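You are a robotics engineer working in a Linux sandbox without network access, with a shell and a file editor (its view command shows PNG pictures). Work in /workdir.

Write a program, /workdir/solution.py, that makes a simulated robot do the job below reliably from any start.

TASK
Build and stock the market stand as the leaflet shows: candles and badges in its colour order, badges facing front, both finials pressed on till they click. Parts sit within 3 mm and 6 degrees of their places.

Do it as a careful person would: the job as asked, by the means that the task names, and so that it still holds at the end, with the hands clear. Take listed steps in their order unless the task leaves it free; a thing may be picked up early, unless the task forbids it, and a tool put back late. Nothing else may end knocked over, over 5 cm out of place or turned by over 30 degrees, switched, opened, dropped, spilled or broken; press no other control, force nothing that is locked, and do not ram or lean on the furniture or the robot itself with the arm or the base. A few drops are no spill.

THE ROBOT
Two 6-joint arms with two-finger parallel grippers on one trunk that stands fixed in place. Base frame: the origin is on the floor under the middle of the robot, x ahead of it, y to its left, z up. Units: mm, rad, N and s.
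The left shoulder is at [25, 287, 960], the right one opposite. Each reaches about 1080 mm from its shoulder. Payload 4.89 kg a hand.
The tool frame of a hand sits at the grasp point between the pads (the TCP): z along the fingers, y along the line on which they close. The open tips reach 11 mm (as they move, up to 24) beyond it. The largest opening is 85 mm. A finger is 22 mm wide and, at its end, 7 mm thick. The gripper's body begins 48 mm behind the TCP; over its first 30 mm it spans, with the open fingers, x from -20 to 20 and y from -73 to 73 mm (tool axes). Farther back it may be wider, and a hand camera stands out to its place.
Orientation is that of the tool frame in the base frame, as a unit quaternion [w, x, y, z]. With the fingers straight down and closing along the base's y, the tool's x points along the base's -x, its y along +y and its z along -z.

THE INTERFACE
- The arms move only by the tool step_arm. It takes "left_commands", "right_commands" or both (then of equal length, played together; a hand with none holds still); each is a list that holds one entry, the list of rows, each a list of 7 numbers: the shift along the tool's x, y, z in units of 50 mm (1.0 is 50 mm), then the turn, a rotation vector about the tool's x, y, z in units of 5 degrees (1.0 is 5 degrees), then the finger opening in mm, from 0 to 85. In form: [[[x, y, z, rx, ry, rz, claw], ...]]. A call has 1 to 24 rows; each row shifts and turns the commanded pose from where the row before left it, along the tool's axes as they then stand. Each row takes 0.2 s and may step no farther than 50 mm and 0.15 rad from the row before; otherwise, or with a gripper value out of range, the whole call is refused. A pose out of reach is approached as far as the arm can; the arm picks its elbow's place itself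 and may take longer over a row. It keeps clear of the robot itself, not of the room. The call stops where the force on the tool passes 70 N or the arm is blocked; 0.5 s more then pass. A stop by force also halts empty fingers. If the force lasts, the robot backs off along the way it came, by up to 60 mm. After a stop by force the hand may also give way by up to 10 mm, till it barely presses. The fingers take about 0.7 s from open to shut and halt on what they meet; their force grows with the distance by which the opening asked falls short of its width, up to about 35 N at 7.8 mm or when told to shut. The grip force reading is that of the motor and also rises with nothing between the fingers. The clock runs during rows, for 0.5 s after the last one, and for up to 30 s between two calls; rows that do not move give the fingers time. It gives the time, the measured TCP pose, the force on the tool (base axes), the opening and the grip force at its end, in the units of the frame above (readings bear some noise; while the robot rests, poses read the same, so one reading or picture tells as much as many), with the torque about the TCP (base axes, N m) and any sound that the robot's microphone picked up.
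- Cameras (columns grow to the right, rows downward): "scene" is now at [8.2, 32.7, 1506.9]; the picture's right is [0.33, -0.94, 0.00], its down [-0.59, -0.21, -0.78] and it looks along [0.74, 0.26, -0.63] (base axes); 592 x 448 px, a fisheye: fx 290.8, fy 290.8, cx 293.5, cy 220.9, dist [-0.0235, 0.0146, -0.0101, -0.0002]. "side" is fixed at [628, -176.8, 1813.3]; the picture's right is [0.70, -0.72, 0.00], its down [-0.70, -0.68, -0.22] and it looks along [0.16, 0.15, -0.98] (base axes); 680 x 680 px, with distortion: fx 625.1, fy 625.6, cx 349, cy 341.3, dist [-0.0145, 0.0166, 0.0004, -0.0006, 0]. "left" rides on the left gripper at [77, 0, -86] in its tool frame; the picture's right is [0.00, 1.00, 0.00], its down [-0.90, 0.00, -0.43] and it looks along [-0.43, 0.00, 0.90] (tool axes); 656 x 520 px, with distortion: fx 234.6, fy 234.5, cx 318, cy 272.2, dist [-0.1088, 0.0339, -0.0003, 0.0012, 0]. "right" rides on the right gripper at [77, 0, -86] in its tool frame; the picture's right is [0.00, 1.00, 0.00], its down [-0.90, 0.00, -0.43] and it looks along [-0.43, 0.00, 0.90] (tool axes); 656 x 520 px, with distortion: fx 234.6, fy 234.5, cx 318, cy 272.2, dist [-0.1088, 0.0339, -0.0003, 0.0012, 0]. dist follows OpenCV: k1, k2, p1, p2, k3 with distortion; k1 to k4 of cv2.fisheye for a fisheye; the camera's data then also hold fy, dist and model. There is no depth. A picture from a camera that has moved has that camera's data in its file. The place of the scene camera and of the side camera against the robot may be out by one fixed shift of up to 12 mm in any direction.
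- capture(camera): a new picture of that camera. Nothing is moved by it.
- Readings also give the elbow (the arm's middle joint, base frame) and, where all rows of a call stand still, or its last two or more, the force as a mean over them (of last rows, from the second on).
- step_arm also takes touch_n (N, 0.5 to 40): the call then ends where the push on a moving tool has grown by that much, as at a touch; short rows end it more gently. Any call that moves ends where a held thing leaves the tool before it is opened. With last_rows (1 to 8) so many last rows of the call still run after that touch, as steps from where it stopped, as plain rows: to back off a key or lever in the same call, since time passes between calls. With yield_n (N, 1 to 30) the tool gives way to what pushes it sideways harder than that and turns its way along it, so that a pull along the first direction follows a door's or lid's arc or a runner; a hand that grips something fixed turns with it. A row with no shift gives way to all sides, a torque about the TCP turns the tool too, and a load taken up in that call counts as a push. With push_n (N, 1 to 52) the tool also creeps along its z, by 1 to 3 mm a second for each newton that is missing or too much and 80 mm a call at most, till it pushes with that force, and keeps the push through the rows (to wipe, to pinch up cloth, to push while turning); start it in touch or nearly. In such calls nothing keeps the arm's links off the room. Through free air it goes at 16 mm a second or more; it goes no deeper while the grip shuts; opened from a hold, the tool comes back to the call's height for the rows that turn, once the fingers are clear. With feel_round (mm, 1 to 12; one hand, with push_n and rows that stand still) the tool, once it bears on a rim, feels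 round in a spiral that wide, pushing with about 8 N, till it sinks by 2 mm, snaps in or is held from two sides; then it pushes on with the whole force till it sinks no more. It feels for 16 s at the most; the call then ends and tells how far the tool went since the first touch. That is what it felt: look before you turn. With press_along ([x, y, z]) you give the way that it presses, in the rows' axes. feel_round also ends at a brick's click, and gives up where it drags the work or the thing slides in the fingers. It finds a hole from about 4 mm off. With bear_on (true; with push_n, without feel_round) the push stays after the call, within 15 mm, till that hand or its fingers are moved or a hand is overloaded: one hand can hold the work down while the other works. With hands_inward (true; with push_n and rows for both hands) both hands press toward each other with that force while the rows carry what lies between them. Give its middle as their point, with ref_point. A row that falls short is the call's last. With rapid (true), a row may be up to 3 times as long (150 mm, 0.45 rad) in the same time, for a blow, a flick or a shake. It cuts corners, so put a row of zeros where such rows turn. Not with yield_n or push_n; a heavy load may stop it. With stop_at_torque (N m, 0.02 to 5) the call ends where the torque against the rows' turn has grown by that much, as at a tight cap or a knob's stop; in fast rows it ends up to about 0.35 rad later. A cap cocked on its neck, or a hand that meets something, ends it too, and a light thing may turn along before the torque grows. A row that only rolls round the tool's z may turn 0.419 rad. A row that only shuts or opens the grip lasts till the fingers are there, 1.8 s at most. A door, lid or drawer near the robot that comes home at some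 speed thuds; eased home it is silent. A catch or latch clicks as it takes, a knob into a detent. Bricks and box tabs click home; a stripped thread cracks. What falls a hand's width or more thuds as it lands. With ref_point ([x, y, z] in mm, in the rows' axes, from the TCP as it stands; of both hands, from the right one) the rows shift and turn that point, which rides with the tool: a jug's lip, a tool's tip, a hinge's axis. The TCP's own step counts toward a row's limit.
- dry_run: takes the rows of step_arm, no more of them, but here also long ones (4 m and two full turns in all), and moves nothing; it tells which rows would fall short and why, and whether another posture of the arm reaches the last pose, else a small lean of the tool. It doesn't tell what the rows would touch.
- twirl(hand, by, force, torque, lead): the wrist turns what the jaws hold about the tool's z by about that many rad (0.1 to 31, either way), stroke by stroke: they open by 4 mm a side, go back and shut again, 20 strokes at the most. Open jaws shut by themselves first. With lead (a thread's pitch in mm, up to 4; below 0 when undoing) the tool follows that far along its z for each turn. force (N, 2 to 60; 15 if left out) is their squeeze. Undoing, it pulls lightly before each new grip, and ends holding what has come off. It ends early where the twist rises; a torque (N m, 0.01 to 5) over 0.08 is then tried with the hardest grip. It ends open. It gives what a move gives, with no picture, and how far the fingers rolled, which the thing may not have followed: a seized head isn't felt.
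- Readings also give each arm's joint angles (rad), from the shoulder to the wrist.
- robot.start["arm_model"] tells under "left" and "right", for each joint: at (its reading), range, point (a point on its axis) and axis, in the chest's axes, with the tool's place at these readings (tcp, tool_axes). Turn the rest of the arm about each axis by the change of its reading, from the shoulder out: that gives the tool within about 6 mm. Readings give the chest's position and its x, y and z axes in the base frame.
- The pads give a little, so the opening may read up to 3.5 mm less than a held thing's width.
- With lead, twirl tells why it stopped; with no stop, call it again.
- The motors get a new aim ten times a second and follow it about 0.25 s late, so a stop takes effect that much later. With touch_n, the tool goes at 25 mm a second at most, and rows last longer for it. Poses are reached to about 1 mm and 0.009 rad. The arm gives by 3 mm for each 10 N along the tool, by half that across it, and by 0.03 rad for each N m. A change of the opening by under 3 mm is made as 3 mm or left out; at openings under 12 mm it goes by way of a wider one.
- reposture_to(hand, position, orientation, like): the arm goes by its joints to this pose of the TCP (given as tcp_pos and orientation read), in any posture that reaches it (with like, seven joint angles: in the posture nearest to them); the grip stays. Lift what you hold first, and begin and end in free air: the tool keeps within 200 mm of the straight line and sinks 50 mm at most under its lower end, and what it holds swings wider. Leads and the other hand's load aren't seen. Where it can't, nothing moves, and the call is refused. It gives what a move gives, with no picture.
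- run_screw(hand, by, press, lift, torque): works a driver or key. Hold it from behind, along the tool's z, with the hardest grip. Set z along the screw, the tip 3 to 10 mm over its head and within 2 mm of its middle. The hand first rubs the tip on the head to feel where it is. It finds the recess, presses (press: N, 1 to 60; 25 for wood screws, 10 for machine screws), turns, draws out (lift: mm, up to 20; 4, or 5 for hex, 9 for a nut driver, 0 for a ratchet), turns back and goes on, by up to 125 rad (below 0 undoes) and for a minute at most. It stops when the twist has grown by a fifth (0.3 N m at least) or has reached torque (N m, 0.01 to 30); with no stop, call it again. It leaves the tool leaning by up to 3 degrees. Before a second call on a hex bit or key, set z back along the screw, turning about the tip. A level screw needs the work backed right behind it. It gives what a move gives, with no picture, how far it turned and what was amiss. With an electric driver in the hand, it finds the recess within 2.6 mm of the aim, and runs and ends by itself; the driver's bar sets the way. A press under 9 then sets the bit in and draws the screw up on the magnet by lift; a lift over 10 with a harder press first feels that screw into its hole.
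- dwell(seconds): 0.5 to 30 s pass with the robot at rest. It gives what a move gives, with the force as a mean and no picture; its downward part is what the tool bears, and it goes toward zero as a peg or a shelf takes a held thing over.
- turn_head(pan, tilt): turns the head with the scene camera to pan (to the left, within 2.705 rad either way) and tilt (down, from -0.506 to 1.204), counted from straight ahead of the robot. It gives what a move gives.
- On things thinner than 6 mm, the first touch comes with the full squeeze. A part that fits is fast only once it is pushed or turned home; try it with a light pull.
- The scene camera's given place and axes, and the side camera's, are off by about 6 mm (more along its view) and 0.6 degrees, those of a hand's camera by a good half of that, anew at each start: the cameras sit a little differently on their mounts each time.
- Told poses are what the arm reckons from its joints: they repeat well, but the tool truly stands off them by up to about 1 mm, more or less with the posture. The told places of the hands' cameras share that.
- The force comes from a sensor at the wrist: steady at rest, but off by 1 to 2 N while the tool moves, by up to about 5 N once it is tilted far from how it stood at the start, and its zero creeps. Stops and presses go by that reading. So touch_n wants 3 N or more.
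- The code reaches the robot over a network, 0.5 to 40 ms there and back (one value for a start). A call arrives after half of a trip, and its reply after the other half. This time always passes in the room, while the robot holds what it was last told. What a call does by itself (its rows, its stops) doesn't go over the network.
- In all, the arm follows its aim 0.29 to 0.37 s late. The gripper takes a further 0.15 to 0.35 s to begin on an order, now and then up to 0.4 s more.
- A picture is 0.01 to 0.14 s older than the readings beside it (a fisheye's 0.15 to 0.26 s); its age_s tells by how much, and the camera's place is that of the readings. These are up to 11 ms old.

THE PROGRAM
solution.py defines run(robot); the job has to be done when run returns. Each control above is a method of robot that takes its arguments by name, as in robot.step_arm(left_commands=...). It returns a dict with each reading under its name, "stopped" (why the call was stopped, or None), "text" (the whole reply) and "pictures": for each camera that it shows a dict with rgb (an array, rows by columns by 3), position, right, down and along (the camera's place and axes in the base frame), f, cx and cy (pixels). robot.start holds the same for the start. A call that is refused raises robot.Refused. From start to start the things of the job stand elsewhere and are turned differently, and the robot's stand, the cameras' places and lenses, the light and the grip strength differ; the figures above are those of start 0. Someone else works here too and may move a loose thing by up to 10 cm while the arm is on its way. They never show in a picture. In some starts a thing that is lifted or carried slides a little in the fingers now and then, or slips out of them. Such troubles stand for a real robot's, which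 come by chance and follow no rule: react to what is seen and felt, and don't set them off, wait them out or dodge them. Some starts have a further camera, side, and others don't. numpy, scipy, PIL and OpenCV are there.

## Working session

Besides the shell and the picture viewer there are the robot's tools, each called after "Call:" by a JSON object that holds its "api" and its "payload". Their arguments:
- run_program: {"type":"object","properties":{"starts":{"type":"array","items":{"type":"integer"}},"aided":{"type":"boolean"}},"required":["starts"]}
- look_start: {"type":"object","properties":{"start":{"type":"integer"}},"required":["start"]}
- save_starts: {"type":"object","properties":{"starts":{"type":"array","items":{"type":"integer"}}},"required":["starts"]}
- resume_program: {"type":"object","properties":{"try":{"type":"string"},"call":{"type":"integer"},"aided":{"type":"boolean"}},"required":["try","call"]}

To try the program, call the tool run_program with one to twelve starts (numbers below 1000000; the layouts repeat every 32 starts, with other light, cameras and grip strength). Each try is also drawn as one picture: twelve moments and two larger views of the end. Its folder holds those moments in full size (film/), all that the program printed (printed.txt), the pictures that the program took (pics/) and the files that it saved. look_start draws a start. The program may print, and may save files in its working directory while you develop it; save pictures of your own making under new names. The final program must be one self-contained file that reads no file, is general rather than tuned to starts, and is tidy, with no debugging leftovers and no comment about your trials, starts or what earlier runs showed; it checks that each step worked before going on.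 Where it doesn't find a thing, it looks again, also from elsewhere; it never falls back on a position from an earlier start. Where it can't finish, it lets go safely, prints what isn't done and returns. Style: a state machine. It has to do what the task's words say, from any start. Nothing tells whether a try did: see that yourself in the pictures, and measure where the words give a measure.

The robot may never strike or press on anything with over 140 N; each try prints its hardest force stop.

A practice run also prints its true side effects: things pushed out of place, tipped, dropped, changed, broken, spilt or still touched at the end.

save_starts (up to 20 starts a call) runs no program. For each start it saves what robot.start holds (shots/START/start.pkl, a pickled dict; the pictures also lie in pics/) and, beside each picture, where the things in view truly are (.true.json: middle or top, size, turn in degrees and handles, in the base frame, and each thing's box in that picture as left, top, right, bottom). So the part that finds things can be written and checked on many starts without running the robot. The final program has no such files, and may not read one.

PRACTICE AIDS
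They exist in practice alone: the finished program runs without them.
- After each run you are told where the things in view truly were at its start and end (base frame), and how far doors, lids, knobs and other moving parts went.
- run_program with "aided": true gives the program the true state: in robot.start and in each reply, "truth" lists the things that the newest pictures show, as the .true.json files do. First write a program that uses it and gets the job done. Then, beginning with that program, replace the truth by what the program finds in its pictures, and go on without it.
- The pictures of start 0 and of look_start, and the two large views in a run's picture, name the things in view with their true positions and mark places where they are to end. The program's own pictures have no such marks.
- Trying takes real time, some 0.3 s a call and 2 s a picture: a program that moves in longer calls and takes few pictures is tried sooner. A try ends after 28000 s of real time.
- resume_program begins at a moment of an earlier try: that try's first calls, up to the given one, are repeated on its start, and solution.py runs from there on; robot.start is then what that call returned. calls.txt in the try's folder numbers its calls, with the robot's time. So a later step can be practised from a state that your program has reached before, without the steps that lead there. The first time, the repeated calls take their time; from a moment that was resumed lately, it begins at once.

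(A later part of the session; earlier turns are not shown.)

```bash
cd /workdir; cat > tab.py <<'E'
import json,glob,pickle,os
for s in range(32):
    th={}
    if not os.path.exists(f'shots/{s}'): continue
    for f in glob.glob(f'shots/{s}/pics/*.true.json'):
        for t in json.load(open(f))['things']:
            th[(t['name'],tuple(t['centre']))]=t
    d=pickle.load(open(f'shots/{s}/start.pkl','rb'))
    print('==',s,list(d['pictures']), d['left_tcp_pos'], d['right_tcp_pos'], d['chest position'])
    for k,t in sorted(th.items()):
        if t['name'] in ('badge card','stall candle') and s>1: continue
        print('   ',t['name'],t['centre'],t['size'],t['yaw'],t['tilt'],t['foot_top_z'])
E
python3 tab.py
```

```text
== 0 ['scene', 'right', 'left', 'side'] [538.7, 155.2, 1026.4] [539.8, -346.3, 1015.3] [0.0, 0.1, 959.9]
    badge card [757.0, -392.0, 772.0] [36.0, 6.0, 56.0] -90.0 2 [744.0, 800.0]
    badge card [757.0, -334.0, 772.0] [36.0, 6.0, 56.0] -90.0 2 [744.0, 800.0]
    badge card [757.0, -276.0, 772.0] [36.0, 6.0, 56.0] -90.0 2 [744.0, 800.0]
    badge card [757.0, -218.0, 772.0] [36.0, 6.0, 56.0] -90.0 2 [744.0, 800.0]
    badge shelf [847.0, 276.0, 762.0] [280.0, 54.0, 12.0] -1.0 0 [756.0, 768.0]
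    candle shelf [848.0, 366.0, 762.0] [280.0, 54.0, 12.0] -1.0 0 [756.0, 768.0]
    sign post [995.0, -275.0, 809.0] [14.0, 14.0, 127.0] -90.0 0 [745.0, 872.0]
    sign post [995.0, -215.0, 809.0] [14.0, 14.0, 127.0] -90.0 0 [745.0, 872.0]
    stall candle [825.0, -392.0, 786.0] [22.0, 22.0, 85.0] -90.0 0 [744.0, 829.0]
    stall candle [825.0, -334.0, 786.0] [22.0, 22.0, 85.0] -90.0 0 [744.0, 829.0]
    stall candle [825.0, -276.0, 786.0] [22.0, 22.0, 85.0] -90.0 0 [744.0, 829.0]
    stall candle [825.0, -218.0, 786.0] [22.0, 22.0, 85.0] -90.0 0 [744.0, 829.0]
    stall sign [846.0, 201.0, 774.0] [224.0, 16.0, 36.0] -1.0 0 [756.0, 792.0]
    stall stand base [777.0, -14.0, 750.0] [300.0, 142.0, 20.0] 99.0 0 [740.0, 760.0]
    stepped side [950.0, -395.0, 794.0] [9.0, 120.0, 100.0] -90.0 0 [744.0, 844.0]
    stepped side [950.0, -340.0, 794.0] [9.0, 120.0, 100.0] -90.0 0 [744.0, 844.0]
== 1 ['scene', 'right', 'left', 'side'] [526.2, 193.3, 1091.8] [600.6, -412.5, 1026.6] [0.0, 0.1, 960.0]
    badge card [694.0, -393.0, 772.0] [36.0, 6.0, 56.0] -90.0 2 [744.0, 800.0]
    badge card [695.0, -335.0, 772.0] [36.0, 6.0, 56.0] -90.0 2 [744.0, 800.0]
    badge card [695.0, -277.0, 772.0] [36.0, 6.0, 56.0] -90.0 2 [744.0, 800.0]
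    badge card [696.0, -219.0, 772.0] [36.0, 6.0, 56.0] -90.0 2 [744.0, 800.0]
    badge shelf [755.0, 275.0, 762.0] [280.0, 54.0, 12.0] 175.0 0 [756.0, 768.0]
    candle shelf [707.0, 382.0, 762.0] [280.0, 54.0, 12.0] -6.0 0 [756.0, 768.0]
    sign post [933.0, -278.0, 809.0] [14.0, 14.0, 127.0] -90.0 0 [745.0, 872.0]
    sign post [933.0, -218.0, 809.0] [14.0, 14.0, 127.0] -90.0 0 [745.0, 872.0]
    stall candle [762.0, -394.0, 786.0] [22.0, 22.0, 85.0] -90.0 0 [744.0, 829.0]
    stall candle [763.0, -336.0, 786.0] [22.0, 22.0, 85.0] -90.0 0 [744.0, 829.0]
    stall candle [763.0, -278.0, 786.0] [22.0, 22.0, 85.0] -90.0 0 [744.0, 829.0]
    stall candle [763.0, -220.0, 786.0] [22.0, 22.0, 85.0] -90.0 0 [744.0, 829.0]
    stall sign [682.0, 201.0, 771.0] [224.0, 16.0, 36.0] -179.0 7 [740.0, 803.0]
    stall stand base [717.0, -5.0, 750.0] [300.0, 142.0, 20.0] 88.0 0 [740.0, 760.0]
    stepped side [887.0, -398.0, 794.0] [9.0, 120.0, 100.0] -90.0 0 [744.0, 844.0]
    stepped side [888.0, -343.0, 794.0] [9.0, 120.0, 100.0] -90.0 0 [744.0, 844.0]
== 2 ['scene', 'right', 'left', 'side'] [634.6, 155.3, 1009.6] [496.6, -329.0, 1087.9] [-0.1, 0.2, 960.0]
    badge shelf [792.0, 272.0, 762.0] [280.0, 54.0, 12.0] 177.0 0 [756.0, 768.0]
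    candle shelf [875.0, 373.0, 761.0] [280.0, 54.0, 12.0] -179.0 4 [746.0, 777.0]
    sign post [956.0, -284.0, 809.0] [14.0, 14.0, 127.0] -90.0 0 [745.0, 872.0]
    sign post [956.0, -224.0, 809.0] [14.0, 14.0, 127.0] -90.0 0 [745.0, 872.0]
    stall sign [759.0, 210.0, 771.0] [224.0, 16.0, 36.0] 179.0 4 [746.0, 796.0]
    stall stand base [725.0, 1.0, 750.0] [300.0, 142.0, 20.0] 67.0 0 [740.0, 760.0]
    stepped side [911.0, -404.0, 794.0] [9.0, 120.0, 100.0] -90.0 0 [744.0, 844.0]
    stepped side [911.0, -349.0, 794.0] [9.0, 120.0, 100.0] -90.0 0 [744.0, 844.0]
== 3 ['scene', 'right', 'left', 'side'] [533.6, 171.2, 1044.4] [512.4, -225.4, 1047.7] [-0.1, 0.1, 960.0]
    badge shelf [803.0, 334.0, 762.0] [280.0, 54.0, 12.0] 0.0 0 [756.0, 768.0]
    candle shelf [877.0, 423.0, 761.0] [280.0, 54.0, 12.0] 179.0 4 [746.0, 777.0]
    sign post [941.0, -242.0, 809.0] [14.0, 14.0, 127.0] -94.0 0 [745.0, 872.0]
    sign post [945.0, -182.0, 809.0] [14.0, 14.0, 127.0] -94.0 0 [745.0, 872.0]
    stall sign [804.0, 259.0, 774.0] [224.0, 16.0, 36.0] 0.0 0 [756.0, 792.0]
    stall stand base [796.0, 59.0, 750.0] [300.0, 142.0, 20.0] 43.0 0 [740.0, 760.0]
    stepped side [887.0, -358.0, 794.0] [9.0, 120.0, 100.0] -94.0 0 [744.0, 844.0]
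    stepped side [891.0, -303.0, 794.0] [9.0, 120.0, 100.0] -94.0 0 [744.0, 844.0]
== 4 ['scene', 'right', 'left', 'side'] [637.0, 236.3, 1087.0] [629.6, -303.8, 992.4] [0.2, -0.1, 960.1]
    badge shelf [903.0, 295.0, 762.0] [280.0, 54.0, 12.0] 4.0 0 [756.0, 768.0]
    candle shelf [846.0, 379.0, 762.0] [280.0, 54.0, 12.0] 1.0 0 [756.0, 768.0]
    sign post [985.0, -281.0, 809.0] [14.0, 14.0, 127.0] -89.0 0 [745.0, 872.0]
    sign post [985.0, -221.0, 809.0] [14.0, 14.0, 127.0] -89.0 0 [745.0, 872.0]
    stall sign [735.0, 213.0, 772.0] [224.0, 16.0, 36.0] -7.0 7 [740.0, 803.0]
    stall stand base [810.0, -6.0, 750.0] [300.0, 142.0, 20.0] 22.0 0 [740.0, 760.0]
    stepped side [941.0, -401.0, 794.0] [9.0, 120.0, 100.0] -89.0 0 [744.0, 844.0]
    stepped side [941.0, -346.0, 794.0] [9.0, 120.0, 100.0] -89.0 0 [744.0, 844.0]
== 5 ['scene', 'right', 'left', 'side'] [536.5, 161.8, 1017.2] [548.6, -294.5, 997.0] [0.1, 0.1, 959.9]
    badge shelf [805.0, 231.0, 762.0] [280.0, 54.0, 12.0] -1.0 0 [756.0, 768.0]
    candle shelf [806.0, 321.0, 762.0] [280.0, 54.0, 12.0] -1.0 0 [756.0, 768.0]
    sign post [949.0, -340.0, 809.0] [14.0, 14.0, 127.0] -94.0 0 [745.0, 872.0]
    sign post [953.0, -281.0, 809.0] [14.0, 14.0, 127.0] -94.0 0 [745.0, 872.0]
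    stall sign [804.0, 156.0, 774.0] [224.0, 16.0, 36.0] -1.0 0 [756.0, 792.0]
    stall stand base [799.0, -79.0, 750.0] [300.0, 142.0, 20.0] -159.0 0 [740.0, 760.0]
    stepped side [897.0, -457.0, 794.0] [9.0, 120.0, 100.0] -94.0 0 [744.0, 844.0]
    stepped side [900.0, -402.0, 794.0] [9.0, 120.0, 100.0] -94.0 0 [744.0, 844.0]
== 6 ['scene', 'right', 'left', 'side'] [604.8, 345.5, 1005.6] [630.0, -189.6, 1055.9] [0.1, 0.0, 960.1]
    badge shelf [855.0, 423.0, 762.0] [280.0, 54.0, 12.0] 6.0 0 [756.0, 768.0]
    candle shelf [845.0, 513.0, 762.0] [280.0, 54.0, 12.0] 6.0 0 [756.0, 768.0]
    sign post [995.0, -125.0, 809.0] [14.0, 14.0, 127.0] -90.0 0 [745.0, 872.0]
    sign post [995.0, -65.0, 809.0] [14.0, 14.0, 127.0] -90.0 0 [745.0, 872.0]
    stall sign [838.0, 345.0, 774.0] [224.0, 16.0, 36.0] 175.0 0 [756.0, 792.0]
    stall stand base [827.0, 195.0, 750.0] [300.0, 142.0, 20.0] 0.0 0 [740.0, 760.0]
    stepped side [950.0, -245.0, 794.0] [9.0, 120.0, 100.0] -90.0 0 [744.0, 844.0]
    stepped side [950.0, -190.0, 794.0] [9.0, 120.0, 100.0] -90.0 0 [744.0, 844.0]
== 7 ['scene', 'right', 'left', 'side'] [528.6, 186.1, 1024.2] [574.1, -363.3, 1022.8] [-0.1, 0.2, 959.9]
    badge shelf [795.0, 289.0, 762.0] [280.0, 54.0, 12.0] -6.0 0 [756.0, 768.0]
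    candle shelf [804.0, 378.0, 762.0] [280.0, 54.0, 12.0] -6.0 0 [756.0, 768.0]
    sign post [932.0, -218.0, 809.0] [14.0, 14.0, 127.0] -88.0 0 [745.0, 872.0]
    sign post [933.0, -278.0, 809.0] [14.0, 14.0, 127.0] -88.0 0 [745.0, 872.0]
    stall sign [787.0, 214.0, 774.0] [224.0, 16.0, 36.0] -6.0 0 [756.0, 792.0]
    stall stand base [760.0, -8.0, 750.0] [300.0, 142.0, 20.0] 19.0 0 [740.0, 760.0]
    stepped side [890.0, -344.0, 794.0] [9.0, 120.0, 100.0] -88.0 0 [744.0, 844.0]
    stepped side [891.0, -399.0, 794.0] [9.0, 120.0, 100.0] -88.0 0 [744.0, 844.0]
== 8 ['scene', 'right', 'left', 'side'] [524.7, 197.2, 1061.3] [649.7, -435.6, 986.1] [0.1, -0.0, 959.9]
    badge shelf [828.0, 252.0, 762.0] [280.0, 54.0, 12.0] -13.0 0 [756.0, 768.0]
    candle shelf [848.0, 339.0, 762.0] [280.0, 54.0, 12.0] -13.0 0 [756.0, 768.0]
    sign post [995.0, -275.0, 809.0] [14.0, 14.0, 127.0] -90.0 0 [745.0, 872.0]
    sign post [995.0, -215.0, 809.0] [14.0, 14.0, 127.0] -90.0 0 [745.0, 872.0]
    stall sign [812.0, 178.0, 774.0] [224.0, 16.0, 36.0] -13.0 0 [756.0, 792.0]
    stall stand base [857.0, -38.0, 750.0] [300.0, 142.0, 20.0] -167.0 0 [740.0, 760.0]
    stepped side [950.0, -395.0, 794.0] [9.0, 120.0, 100.0] -90.0 0 [744.0, 844.0]
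    stepped side [950.0, -340.0, 794.0] [9.0, 120.0, 100.0] -90.0 0 [744.0, 844.0]
== 9 ['scene', 'right', 'left', 'side'] [543.3, 270.8, 1006.6] [601.4, -244.1, 1079.1] [0.1, 0.1, 959.9]
    badge shelf [800.0, 340.0, 762.0] [280.0, 54.0, 12.0] 0.0 0 [756.0, 768.0]
    candle shelf [800.0, 430.0, 762.0] [280.0, 54.0, 12.0] 0.0 0 [756.0, 768.0]
    sign post [938.0, -241.0, 809.0] [14.0, 14.0, 127.0] -93.0 0 [745.0, 872.0]
    sign post [941.0, -181.0, 809.0] [14.0, 14.0, 127.0] -93.0 0 [745.0, 872.0]
    stall sign [793.0, 274.0, 774.0] [224.0, 16.0, 36.0] -6.0 0 [756.0, 792.0]
    stall stand base [722.0, 107.0, 750.0] [300.0, 142.0, 20.0] 170.0 0 [740.0, 760.0]
    stepped side [887.0, -358.0, 794.0] [9.0, 120.0, 100.0] -93.0 0 [744.0, 844.0]
    stepped side [889.0, -303.0, 794.0] [9.0, 120.0, 100.0] -93.0 0 [744.0, 844.0]
== 10 ['scene', 'right', 'left', 'side'] [535.0, 167.0, 1029.1] [657.5, -370.4, 1034.7] [-0.1, -0.0, 960.0]
    badge shelf [799.0, 327.0, 762.0] [280.0, 54.0, 12.0] 1.0 0 [756.0, 768.0]
    candle shelf [843.0, 407.0, 762.0] [280.0, 54.0, 12.0] 177.0 0 [756.0, 768.0]
    sign post [945.0, -225.0, 809.0] [14.0, 14.0, 127.0] -90.0 0 [745.0, 872.0]
    sign post [945.0, -165.0, 809.0] [14.0, 14.0, 127.0] -90.0 0 [745.0, 872.0]
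    stall sign [801.0, 252.0, 774.0] [224.0, 16.0, 36.0] 1.0 0 [756.0, 792.0]
    stall stand base [787.0, 26.0, 750.0] [300.0, 142.0, 20.0] 29.0 0 [740.0, 760.0]
    stepped side [900.0, -345.0, 794.0] [9.0, 120.0, 100.0] -90.0 0 [744.0, 844.0]
    stepped side [900.0, -290.0, 794.0] [9.0, 120.0, 100.0] -90.0 0 [744.0, 844.0]
== 11 ['scene', 'right', 'left', 'side'] [597.4, 197.0, 1028.6] [638.9, -296.5, 1023.4] [0.0, 0.0, 960.0]
    badge shelf [829.0, 325.0, 762.0] [280.0, 54.0, 12.0] 180.0 0 [756.0, 768.0]
    candle shelf [800.0, 430.0, 762.0] [280.0, 54.0, 12.0] 0.0 0 [756.0, 768.0]
    sign post [945.0, -225.0, 809.0] [14.0, 14.0, 127.0] -90.0 0 [745.0, 872.0]
    sign post [945.0, -165.0, 809.0] [14.0, 14.0, 127.0] -90.0 0 [745.0, 872.0]
    stall sign [800.0, 265.0, 774.0] [224.0, 16.0, 36.0] 0.0 0 [756.0, 792.0]
    stall stand base [815.0, 48.0, 750.0] [300.0, 142.0, 20.0] -73.0 0 [740.0, 760.0]
    stepped side [900.0, -345.0, 794.0] [9.0, 120.0, 100.0] -90.0 0 [744.0, 844.0]
    stepped side [900.0, -290.0, 794.0] [9.0, 120.0, 100.0] -90.0 0 [744.0, 844.0]
== 12 ['scene', 'right', 'left', 'side'] [565.4, 215.0, 1091.3] [623.2, -223.9, 1038.5] [0.1, 0.0, 960.0]
    badge shelf [800.0, 390.0, 762.0] [280.0, 54.0, 12.0] 0.0 0 [756.0, 768.0]
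    candle shelf [800.0, 480.0, 762.0] [280.0, 54.0, 12.0] 0.0 0 [756.0, 768.0]
    sign post [945.0, -175.0, 809.0] [14.0, 14.0, 127.0] -90.0 0 [745.0, 872.0]
    sign post [945.0, -115.0, 809.0] [14.0, 14.0, 127.0] -90.0 0 [745.0, 872.0]
    stall sign [693.0, 316.0, 773.0] [224.0, 16.0, 36.0] 7.0 8 [740.0, 805.0]
    stall stand base [771.0, 106.0, 750.0] [300.0, 142.0, 20.0] -121.0 0 [740.0, 760.0]
    stepped side [900.0, -295.0, 794.0] [9.0, 120.0, 100.0] -90.0 0 [744.0, 844.0]
    stepped side [900.0, -240.0, 794.0] [9.0, 120.0, 100.0] -90.0 0 [744.0, 844.0]
== 13 ['scene', 'right', 'left', 'side'] [589.8, 175.2, 1044.9] [608.7, -319.9, 988.8] [-0.1, -0.1, 960.1]
    badge shelf [800.0, 290.0, 762.0] [280.0, 54.0, 12.0] 0.0 0 [756.0, 768.0]
    candle shelf [800.0, 380.0, 762.0] [280.0, 54.0, 12.0] 0.0 0 [756.0, 768.0]
    sign post [945.0, -275.0, 809.0] [14.0, 14.0, 127.0] -90.0 0 [745.0, 872.0]
    sign post [945.0, -215.0, 809.0] [14.0, 14.0, 127.0] -90.0 0 [745.0, 872.0]
    stall sign [800.0, 215.0, 774.0] [224.0, 16.0, 36.0] 0.0 0 [756.0, 792.0]
    stall stand base [791.0, 1.0, 750.0] [300.0, 142.0, 20.0] -136.0 0 [740.0, 760.0]
    stepped side [900.0, -395.0, 794.0] [9.0, 120.0, 100.0] -90.0 0 [744.0, 844.0]
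    stepped side [900.0, -340.0, 794.0] [9.0, 120.0, 100.0] -90.0 0 [744.0, 844.0]
== 14 ['scene', 'right', 'left', 'side'] [582.9, 259.4, 1081.6] [377.4, -623.2, 1023.2] [0.1, 0.1, 960.1]
    badge shelf [889.0, 309.0, 762.0] [280.0, 54.0, 12.0] -7.0 0 [756.0, 768.0]
    candle shelf [901.0, 399.0, 762.0] [280.0, 54.0, 12.0] -7.0 0 [756.0, 768.0]
    sign post [1028.0, -230.0, 809.0] [14.0, 14.0, 127.0] -90.0 0 [745.0, 872.0]
    sign post [1029.0, -170.0, 809.0] [14.0, 14.0, 127.0] -90.0 0 [745.0, 872.0]
    stall sign [836.0, 238.0, 771.0] [224.0, 16.0, 36.0] 179.0 4 [746.0, 797.0]
    stall stand base [860.0, 88.0, 750.0] [300.0, 142.0, 20.0] 7.0 0 [740.0, 760.0]
    stepped side [982.0, -350.0, 794.0] [9.0, 120.0, 100.0] -90.0 0 [744.0, 844.0]
    stepped side [983.0, -295.0, 794.0] [9.0, 120.0, 100.0] -90.0 0 [744.0, 844.0]
== 15 ['scene', 'right', 'left', 'side'] [539.5, 152.6, 1043.2] [591.9, -337.4, 1005.2] [-0.1, -0.1, 959.9]
    badge shelf [946.0, 308.0, 762.0] [280.0, 54.0, 12.0] -6.0 6 [740.0, 784.0]
    candle shelf [864.0, 421.0, 762.0] [280.0, 54.0, 12.0] -9.0 0 [756.0, 768.0]
    sign post [995.0, -225.0, 809.0] [14.0, 14.0, 127.0] -90.0 0 [745.0, 872.0]
    sign post [995.0, -165.0, 809.0] [14.0, 14.0, 127.0] -90.0 0 [745.0, 872.0]
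    stall sign [828.0, 229.0, 768.0] [224.0, 16.0, 36.0] -17.0 10 [740.0, 797.0]
    stall stand base [856.0, 25.0, 750.0] [300.0, 142.0, 20.0] 174.0 0 [740.0, 760.0]
    stepped side [950.0, -345.0, 794.0] [9.0, 120.0, 100.0] -90.0 0 [744.0, 844.0]
    stepped side [950.0, -290.0, 794.0] [9.0, 120.0, 100.0] -90.0 0 [744.0, 844.0]
== 16 ['scene', 'right', 'left', 'side'] [670.9, 361.8, 1025.2] [512.0, -227.7, 1066.1] [-0.1, 0.0, 960.2]
    badge shelf [850.0, 440.0, 762.0] [280.0, 54.0, 12.0] 0.0 0 [756.0, 768.0]
    candle shelf [793.0, 538.0, 762.0] [280.0, 54.0, 12.0] -177.0 0 [756.0, 768.0]
    sign post [995.0, -125.0, 809.0] [14.0, 14.0, 127.0] -90.0 0 [745.0, 872.0]
    sign post [995.0, -65.0, 809.0] [14.0, 14.0, 127.0] -90.0 0 [745.0, 872.0]
    stall sign [850.0, 365.0, 774.0] [224.0, 16.0, 36.0] 0.0 0 [756.0, 792.0]
    stall stand base [822.0, 106.0, 750.0] [300.0, 142.0, 20.0] 178.0 0 [740.0, 760.0]
    stepped side [950.0, -245.0, 794.0] [9.0, 120.0, 100.0] -90.0 0 [744.0, 844.0]
    stepped side [950.0, -190.0, 794.0] [9.0, 120.0, 100.0] -90.0 0 [744.0, 844.0]
== 17 ['scene', 'right', 'left', 'side'] [580.9, 198.7, 1017.4] [631.3, -435.2, 1081.7] [0.0, -0.1, 960.0]
    badge shelf [775.0, 255.0, 762.0] [280.0, 54.0, 12.0] -24.0 0 [756.0, 768.0]
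    candle shelf [812.0, 337.0, 762.0] [280.0, 54.0, 12.0] -24.0 0 [756.0, 768.0]
    sign post [947.0, -284.0, 809.0] [14.0, 14.0, 127.0] -91.0 0 [745.0, 872.0]
    sign post [949.0, -224.0, 809.0] [14.0, 14.0, 127.0] -91.0 0 [745.0, 872.0]
    stall sign [744.0, 187.0, 774.0] [224.0, 16.0, 36.0] -24.0 0 [756.0, 792.0]
    stall stand base [772.0, -7.0, 750.0] [300.0, 142.0, 20.0] -12.0 0 [740.0, 760.0]
    stepped side [899.0, -402.0, 794.0] [9.0, 120.0, 100.0] -91.0 0 [744.0, 844.0]
    stepped side [900.0, -347.0, 794.0] [9.0, 120.0, 100.0] -91.0 0 [744.0, 844.0]
== 18 ['scene', 'right', 'left', 'side'] [537.9, 158.6, 1018.9] [653.9, -274.3, 1050.5] [0.1, 0.2, 960.1]
    badge shelf [850.0, 290.0, 762.0] [280.0, 54.0, 12.0] 0.0 0 [756.0, 768.0]
    candle shelf [850.0, 380.0, 762.0] [280.0, 54.0, 12.0] 0.0 0 [756.0, 768.0]
    sign post [995.0, -275.0, 809.0] [14.0, 14.0, 127.0] -90.0 0 [745.0, 872.0]
    sign post [995.0, -215.0, 809.0] [14.0, 14.0, 127.0] -90.0 0 [745.0, 872.0]
    stall sign [769.0, 222.0, 774.0] [224.0, 16.0, 36.0] -173.0 5 [746.0, 802.0]
    stall stand base [851.0, 19.0, 750.0] [300.0, 142.0, 20.0] 141.0 0 [740.0, 760.0]
    stepped side [950.0, -395.0, 794.0] [9.0, 120.0, 100.0] -90.0 0 [744.0, 844.0]
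    stepped side [950.0, -340.0, 794.0] [9.0, 120.0, 100.0] -90.0 0 [744.0, 844.0]
== 19 ['scene', 'right', 'left', 'side'] [551.8, 96.6, 1059.0] [637.9, -468.0, 1002.7] [-0.1, 0.1, 960.1]
    badge shelf [802.0, 201.0, 762.0] [280.0, 54.0, 12.0] -7.0 0 [756.0, 768.0]
    candle shelf [813.0, 290.0, 762.0] [280.0, 54.0, 12.0] -7.0 0 [756.0, 768.0]
    sign post [945.0, -325.0, 809.0] [14.0, 14.0, 127.0] -90.0 0 [745.0, 872.0]
    sign post [945.0, -265.0, 809.0] [14.0, 14.0, 127.0] -90.0 0 [745.0, 872.0]
    stall sign [792.0, 126.0, 774.0] [224.0, 16.0, 36.0] -7.0 0 [756.0, 792.0]
    stall stand base [781.0, -75.0, 750.0] [300.0, 142.0, 20.0] -162.0 0 [740.0, 760.0]
    stepped side [900.0, -445.0, 794.0] [9.0, 120.0, 100.0] -90.0 0 [744.0, 844.0]
    stepped side [900.0, -390.0, 794.0] [9.0, 120.0, 100.0] -90.0 0 [744.0, 844.0]
== 20 ['scene', 'right', 'left', 'side'] [533.1, 176.6, 1008.6] [376.6, -628.4, 984.7] [-0.1, 0.2, 960.1]
    badge shelf [898.0, 330.0, 762.0] [280.0, 54.0, 12.0] 3.0 0 [756.0, 768.0]
    candle shelf [850.0, 430.0, 762.0] [280.0, 54.0, 12.0] 0.0 0 [756.0, 768.0]
    sign post [995.0, -225.0, 809.0] [14.0, 14.0, 127.0] -90.0 0 [745.0, 872.0]
    sign post [995.0, -165.0, 809.0] [14.0, 14.0, 127.0] -90.0 0 [745.0, 872.0]
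    stall sign [850.0, 265.0, 774.0] [224.0, 16.0, 36.0] 0.0 0 [756.0, 792.0]
    stall stand base [799.0, 25.0, 750.0] [300.0, 142.0, 20.0] -30.0 0 [740.0, 760.0]
    stepped side [950.0, -345.0, 794.0] [9.0, 120.0, 100.0] -90.0 0 [744.0, 844.0]
    stepped side [950.0, -290.0, 794.0] [9.0, 120.0, 100.0] -90.0 0 [744.0, 844.0]
== 21 ['scene', 'right', 'left', 'side'] [708.6, 313.6, 984.6] [717.1, -274.6, 983.6] [0.0, 0.0, 960.0]
    badge shelf [800.0, 340.0, 762.0] [280.0, 54.0, 12.0] 0.0 0 [756.0, 768.0]
    candle shelf [740.0, 435.0, 761.0] [280.0, 54.0, 12.0] -6.0 3 [746.0, 775.0]
    sign post [957.0, -226.0, 809.0] [14.0, 14.0, 127.0] -89.0 0 [745.0, 872.0]
    sign post [957.0, -166.0, 809.0] [14.0, 14.0, 127.0] -89.0 0 [745.0, 872.0]
    stall sign [800.0, 265.0, 774.0] [224.0, 16.0, 36.0] 0.0 0 [756.0, 792.0]
    stall stand base [771.0, 76.0, 750.0] [300.0, 142.0, 20.0] -19.0 0 [740.0, 760.0]
    stepped side [913.0, -292.0, 794.0] [9.0, 120.0, 100.0] -89.0 0 [744.0, 844.0]
    stepped side [914.0, -347.0, 794.0] [9.0, 120.0, 100.0] -89.0 0 [744.0, 844.0]
== 22 ['scene', 'right', 'left', 'side'] [621.7, 297.4, 1042.3] [597.9, -255.0, 1000.0] [-0.2, -0.1, 960.0]
    badge shelf [802.0, 329.0, 762.0] [280.0, 54.0, 12.0] -1.0 0 [756.0, 768.0]
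    candle shelf [804.0, 419.0, 762.0] [280.0, 54.0, 12.0] -1.0 0 [756.0, 768.0]
    sign post [926.0, -234.0, 809.0] [14.0, 14.0, 127.0] -91.0 0 [745.0, 872.0]
    sign post [927.0, -174.0, 809.0] [14.0, 14.0, 127.0] -91.0 0 [745.0, 872.0]
    stall sign [800.0, 254.0, 774.0] [224.0, 16.0, 36.0] -1.0 0 [756.0, 792.0]
    stall stand base [754.0, 39.0, 750.0] [300.0, 142.0, 20.0] 2.0 0 [740.0, 760.0]
    stepped side [878.0, -353.0, 794.0] [9.0, 120.0, 100.0] -91.0 0 [744.0, 844.0]
    stepped side [880.0, -298.0, 794.0] [9.0, 120.0, 100.0] -91.0 0 [744.0, 844.0]
== 23 ['scene', 'right', 'left', 'side'] [623.2, 175.7, 1038.6] [488.9, -274.3, 1090.5] [0.0, 0.1, 960.0]
    badge shelf [736.0, 226.0, 761.0] [280.0, 54.0, 12.0] -5.0 4 [746.0, 775.0]
    candle shelf [800.0, 330.0, 762.0] [280.0, 54.0, 12.0] 0.0 0 [756.0, 768.0]
    sign post [943.0, -340.0, 809.0] [14.0, 14.0, 127.0] -92.0 0 [745.0, 872.0]
    sign post [945.0, -280.0, 809.0] [14.0, 14.0, 127.0] -92.0 0 [745.0, 872.0]
    stall sign [800.0, 165.0, 774.0] [224.0, 16.0, 36.0] 0.0 0 [756.0, 792.0]
    stall stand base [792.0, -113.0, 750.0] [300.0, 142.0, 20.0] 9.0 0 [740.0, 760.0]
    stepped side [894.0, -458.0, 794.0] [9.0, 120.0, 100.0] -92.0 0 [744.0, 844.0]
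    stepped side [896.0, -403.0, 794.0] [9.0, 120.0, 100.0] -92.0 0 [744.0, 844.0]
== 24 ['scene', 'right', 'left', 'side'] [531.8, 179.5, 1011.0] [625.8, -223.3, 1086.5] [0.0, -0.3, 960.1]
    badge shelf [780.0, 358.0, 762.0] [280.0, 54.0, 12.0] -18.0 0 [756.0, 768.0]
    candle shelf [807.0, 444.0, 762.0] [280.0, 54.0, 12.0] -18.0 0 [756.0, 768.0]
    sign post [945.0, -175.0, 809.0] [14.0, 14.0, 127.0] -90.0 0 [745.0, 872.0]
    sign post [945.0, -115.0, 809.0] [14.0, 14.0, 127.0] -90.0 0 [745.0, 872.0]
    stall sign [757.0, 287.0, 774.0] [224.0, 16.0, 36.0] -18.0 0 [756.0, 792.0]
    stall stand base [752.0, 62.0, 750.0] [300.0, 142.0, 20.0] 167.0 0 [740.0, 760.0]
    stepped side [900.0, -295.0, 794.0] [9.0, 120.0, 100.0] -90.0 0 [744.0, 844.0]
    stepped side [900.0, -240.0, 794.0] [9.0, 120.0, 100.0] -90.0 0 [744.0, 844.0]
== 25 ['scene', 'right', 'left', 'side'] [556.6, 241.9, 1017.0] [587.4, -272.8, 993.9] [0.0, 0.1, 960.0]
    badge shelf [800.0, 390.0, 762.0] [280.0, 54.0, 12.0] 0.0 0 [756.0, 768.0]
    candle shelf [800.0, 480.0, 762.0] [280.0, 54.0, 12.0] 0.0 0 [756.0, 768.0]
    sign post [945.0, -175.0, 809.0] [14.0, 14.0, 127.0] -90.0 0 [745.0, 872.0]
    sign post [945.0, -115.0, 809.0] [14.0, 14.0, 127.0] -90.0 0 [745.0, 872.0]
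    stall sign [800.0, 315.0, 774.0] [224.0, 16.0, 36.0] 0.0 0 [756.0, 792.0]
    stall stand base [739.0, 122.0, 750.0] [300.0, 142.0, 20.0] 142.0 0 [740.0, 760.0]
    stepped side [900.0, -295.0, 794.0] [9.0, 120.0, 100.0] -90.0 0 [744.0, 844.0]
    stepped side [900.0, -240.0, 794.0] [9.0, 120.0, 100.0] -90.0 0 [744.0, 844.0]
== 26 ['scene', 'right', 'left', 'side'] [604.3, 241.2, 1061.7] [711.6, -346.2, 1003.9] [-0.2, 0.0, 959.8]
    badge shelf [905.0, 337.0, 762.0] [280.0, 54.0, 12.0] 3.0 0 [756.0, 768.0]
    candle shelf [900.0, 427.0, 762.0] [280.0, 54.0, 12.0] 3.0 0 [756.0, 768.0]
    sign post [1030.0, -235.0, 809.0] [14.0, 14.0, 127.0] -91.0 0 [745.0, 872.0]
    sign post [1032.0, -175.0, 809.0] [14.0, 14.0, 127.0] -91.0 0 [745.0, 872.0]
    stall sign [859.0, 233.0, 772.0] [224.0, 16.0, 36.0] -174.0 4 [746.0, 797.0]
    stall stand base [891.0, 50.0, 750.0] [300.0, 142.0, 20.0] -172.0 0 [740.0, 760.0]
    stepped side [982.0, -354.0, 794.0] [9.0, 120.0, 100.0] -91.0 0 [744.0, 844.0]
    stepped side [984.0, -299.0, 794.0] [9.0, 120.0, 100.0] -91.0 0 [744.0, 844.0]
== 27 ['scene', 'right', 'left', 'side'] [630.0, 241.2, 988.8] [652.7, -202.3, 988.8] [0.1, -0.1, 959.9]
    badge shelf [756.0, 352.0, 762.0] [280.0, 54.0, 12.0] 20.0 0 [756.0, 768.0]
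    candle shelf [825.0, 459.0, 762.0] [280.0, 54.0, 12.0] -164.0 6 [740.0, 783.0]
    sign post [953.0, -179.0, 809.0] [14.0, 14.0, 127.0] -90.0 0 [745.0, 872.0]
    sign post [953.0, -119.0, 809.0] [14.0, 14.0, 127.0] -90.0 0 [745.0, 872.0]
    stall sign [781.0, 282.0, 774.0] [224.0, 16.0, 36.0] 20.0 0 [756.0, 792.0]
    stall stand base [800.0, 54.0, 750.0] [300.0, 142.0, 20.0] 172.0 0 [740.0, 760.0]
    stepped side [907.0, -299.0, 794.0] [9.0, 120.0, 100.0] -90.0 0 [744.0, 844.0]
    stepped side [908.0, -244.0, 794.0] [9.0, 120.0, 100.0] -90.0 0 [744.0, 844.0]
== 28 ['scene', 'right', 'left', 'side'] [591.2, 219.7, 1013.2] [570.2, -329.1, 1034.9] [0.1, 0.1, 960.0]
    badge shelf [850.0, 340.0, 762.0] [280.0, 54.0, 12.0] 0.0 0 [756.0, 768.0]
    candle shelf [881.0, 420.0, 762.0] [280.0, 54.0, 12.0] -178.0 0 [756.0, 768.0]
    sign post [995.0, -225.0, 809.0] [14.0, 14.0, 127.0] -90.0 0 [745.0, 872.0]
    sign post [995.0, -165.0, 809.0] [14.0, 14.0, 127.0] -90.0 0 [745.0, 872.0]
    stall sign [850.0, 265.0, 774.0] [224.0, 16.0, 36.0] 0.0 0 [756.0, 792.0]
    stall stand base [873.0, 49.0, 750.0] [300.0, 142.0, 20.0] 105.0 0 [740.0, 760.0]
    stepped side [950.0, -345.0, 794.0] [9.0, 120.0, 100.0] -90.0 0 [744.0, 844.0]
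    stepped side [950.0, -290.0, 794.0] [9.0, 120.0, 100.0] -90.0 0 [744.0, 844.0]
== 29 ['scene', 'right', 'left', 'side'] [639.5, 216.5, 997.8] [552.8, -290.0, 1048.5] [0.1, -0.2, 959.9]
    badge shelf [850.0, 290.0, 762.0] [280.0, 54.0, 12.0] 0.0 0 [756.0, 768.0]
    candle shelf [850.0, 380.0, 762.0] [280.0, 54.0, 12.0] 0.0 0 [756.0, 768.0]
    sign post [1000.0, -289.0, 809.0] [14.0, 14.0, 127.0] -93.0 0 [745.0, 872.0]
    sign post [1003.0, -229.0, 809.0] [14.0, 14.0, 127.0] -93.0 0 [745.0, 872.0]
    stall sign [850.0, 215.0, 774.0] [224.0, 16.0, 36.0] 0.0 0 [756.0, 792.0]
    stall stand base [818.0, 34.0, 750.0] [300.0, 142.0, 20.0] 176.0 0 [740.0, 760.0]
    stepped side [949.0, -406.0, 794.0] [9.0, 120.0, 100.0] -93.0 0 [744.0, 844.0]
    stepped side [952.0, -351.0, 794.0] [9.0, 120.0, 100.0] -93.0 0 [744.0, 844.0]
== 30 ['scene', 'right', 'left', 'side'] [657.0, 275.6, 1051.1] [692.5, -296.2, 1011.7] [-0.1, 0.0, 959.9]
    badge shelf [800.0, 390.0, 762.0] [280.0, 54.0, 12.0] 0.0 0 [756.0, 768.0]
    candle shelf [800.0, 480.0, 762.0] [280.0, 54.0, 12.0] 0.0 0 [756.0, 768.0]
    sign post [929.0, -191.0, 809.0] [14.0, 14.0, 127.0] -93.0 0 [745.0, 872.0]
    sign post [932.0, -131.0, 809.0] [14.0, 14.0, 127.0] -93.0 0 [745.0, 872.0]
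    stall sign [800.0, 315.0, 774.0] [224.0, 16.0, 36.0] 0.0 0 [756.0, 792.0]
    stall stand base [797.0, 118.0, 750.0] [300.0, 142.0, 20.0] 37.0 0 [740.0, 760.0]
    stepped side [878.0, -308.0, 794.0] [9.0, 120.0, 100.0] -93.0 0 [744.0, 844.0]
    stepped side [881.0, -254.0, 794.0] [9.0, 120.0, 100.0] -93.0 0 [744.0, 844.0]
== 31 ['scene', 'right', 'left', 'side'] [571.4, 223.1, 1037.1] [623.9, -362.0, 1048.0] [-0.0, -0.3, 960.0]
    badge shelf [796.0, 331.0, 762.0] [280.0, 54.0, 12.0] -1.0 0 [756.0, 768.0]
    candle shelf [798.0, 421.0, 762.0] [280.0, 54.0, 12.0] -1.0 0 [756.0, 768.0]
    sign post [945.0, -225.0, 809.0] [14.0, 14.0, 127.0] -90.0 0 [745.0, 872.0]
    sign post [945.0, -165.0, 809.0] [14.0, 14.0, 127.0] -90.0 0 [745.0, 872.0]
    stall sign [794.0, 256.0, 774.0] [224.0, 16.0, 36.0] -1.0 0 [756.0, 792.0]
    stall stand base [739.0, 56.0, 750.0] [300.0, 142.0, 20.0] -139.0 0 [740.0, 760.0]
    stepped side [900.0, -345.0, 794.0] [9.0, 120.0, 100.0] -90.0 0 [744.0, 844.0]
    stepped side [900.0, -290.0, 794.0] [9.0, 120.0, 100.0] -90.0 0 [744.0, 844.0]
```

```bash
cd /workdir; mkdir -p v; cat > sheet.py <<'E'
import pickle,cv2,numpy as np
for b in range(4):
    ims=[]
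    for s in range(b*8,b*8+8):
        d=pickle.load(open(f'shots/{s}/start.pkl','rb'))
        im=d['pictures']['side']['rgb'][:,:,::-1].copy()
        print(s, im.shape, d['pictures']['side']['position'], d['pictures']['side']['f'], d['pictures']['left']['f'], d['pictures']['left']['rgb'].shape, d['pictures']['scene']['rgb'].shape, d['pictures']['scene']['model'])
        im=cv2.resize(im,(500,500),interpolation=cv2.INTER_AREA)
        cv2.putText(im,str(s),(5,30),0,1,(0,255,0),2)
        ims.append(im)
    cv2.imwrite(f'v/sheet{b}.png',np.vstack([np.hstack(ims[:4]),np.hstack(ims[4:])]))
d=pickle.load(open(f'shots/0/start.pkl','rb'))
im=d['pictures']['side']['rgb'][:,:,::-1]
cv2.imwrite('v/a.png',cv2.resize(im[0:290,350:680],None,fx=4,fy=4,interpolation=cv2.INTER_CUBIC))
E
python3 sheet.py
```

```text
0 (680, 680, 3) [ 628.  -176.8 1813.3] 625.1 234.6 (520, 656, 3) (448, 592, 3) fisheye
1 (680, 680, 3) [ 602.   -66.6 1869.5] 490.4 234.6 (520, 656, 3) (448, 592, 3) fisheye
2 (680, 680, 3) [ 372.  -169.4 2134.8] 909.4 234.6 (520, 656, 3) (448, 592, 3) fisheye
3 (680, 680, 3) [ 502.4 -179.2 1808. ] 599.0 234.6 (520, 656, 3) (448, 592, 3) fisheye
4 (680, 680, 3) [ 591.6  284.9 1786.8] 580.9 234.6 (520, 656, 3) (448, 592, 3) fisheye
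5 (680, 680, 3) [ 499.1  -46.7 1811. ] 619.8 234.6 (520, 656, 3) (448, 592, 3) fisheye
6 (680, 680, 3) [ 719.1 -197.5 1796.6] 649.3 234.6 (520, 656, 3) (448, 592, 3) fisheye
7 (680, 680, 3) [ 651.1  -35.  1861.8] 514.1 234.6 (520, 656, 3) (448, 592, 3) fisheye
8 (680, 680, 3) [ 479.3    7.4 1767.9] 546.1 234.6 (520, 656, 3) (448, 592, 3) fisheye
9 (680, 680, 3) [ 580.3   92.9 1812. ] 582.7 234.6 (520, 656, 3) (448, 592, 3) fisheye
10 (680, 680, 3) [ 361.5  -57.5 2108. ] 828.9 234.6 (520, 656, 3) (448, 592, 3) fisheye
11 (680, 680, 3) [ 608.9   89.5 1816.9] 518.7 234.6 (520, 656, 3) (448, 592, 3) fisheye
12 (680, 680, 3) [ 680.   233.8 1828. ] 518.8 234.6 (520, 656, 3) (448, 592, 3) fisheye
13 (680, 680, 3) [ 598.3  -19.3 1822.1] 595.3 234.6 (520, 656, 3) (448, 592, 3) fisheye
14 (680, 680, 3) [ 565.2  113.8 1988.3] 734.4 234.6 (520, 656, 3) (448, 592, 3) fisheye
15 (680, 680, 3) [ 600.7  279.9 1807.4] 592.8 234.6 (520, 656, 3) (448, 592, 3) fisheye
16 (680, 680, 3) [ 641.4  192.4 1850.9] 534.7 234.6 (520, 656, 3) (448, 592, 3) fisheye
17 (680, 680, 3) [ 580.1  156.9 1812.6] 601.9 234.6 (520, 656, 3) (448, 592, 3) fisheye
18 (680, 680, 3) [ 721.  -204.1 1851.6] 558.0 234.6 (520, 656, 3) (448, 592, 3) fisheye
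19 (680, 680, 3) [ 584.7 -171.1 1804.9] 488.3 234.6 (520, 656, 3) (448, 592, 3) fisheye
20 (680, 680, 3) [ 420.5   78.3 1966.8] 689.9 234.6 (520, 656, 3) (448, 592, 3) fisheye
21 (680, 680, 3) [ 728.   311.2 1870.1] 636.8 234.6 (520, 656, 3) (448, 592, 3) fisheye
22 (680, 680, 3) [ 646.4 -188.9 1810.4] 640.9 234.6 (520, 656, 3) (448, 592, 3) fisheye
23 (680, 680, 3) [ 697.8 -200.2 1839.8] 445.1 234.6 (520, 656, 3) (448, 592, 3) fisheye
24 (680, 680, 3) [ 650.1 -100.2 1846.9] 640.9 234.6 (520, 656, 3) (448, 592, 3) fisheye
25 (680, 680, 3) [ 490.9   56.2 1805.9] 577.1 234.6 (520, 656, 3) (448, 592, 3) fisheye
26 (680, 680, 3) [ 562.9  -88.2 1790.5] 540.7 234.6 (520, 656, 3) (448, 592, 3) fisheye
27 (680, 680, 3) [ 614.6  402.2 1772.5] 595.4 234.6 (520, 656, 3) (448, 592, 3) fisheye
28 (680, 680, 3) [ 591.4  -43.  1840.1] 553.1 234.6 (520, 656, 3) (448, 592, 3) fisheye
29 (680, 680, 3) [ 461.7 -351.5 2091. ] 909.4 234.6 (520, 656, 3) (448, 592, 3) fisheye
30 (680, 680, 3) [ 589.7  -71.  1841.8] 446.9 234.6 (520, 656, 3) (448, 592, 3) fisheye
31 (680, 680, 3) [ 571.1  169.  1804.9] 583.2 234.6 (520, 656, 3) (448, 592, 3) fisheye
```

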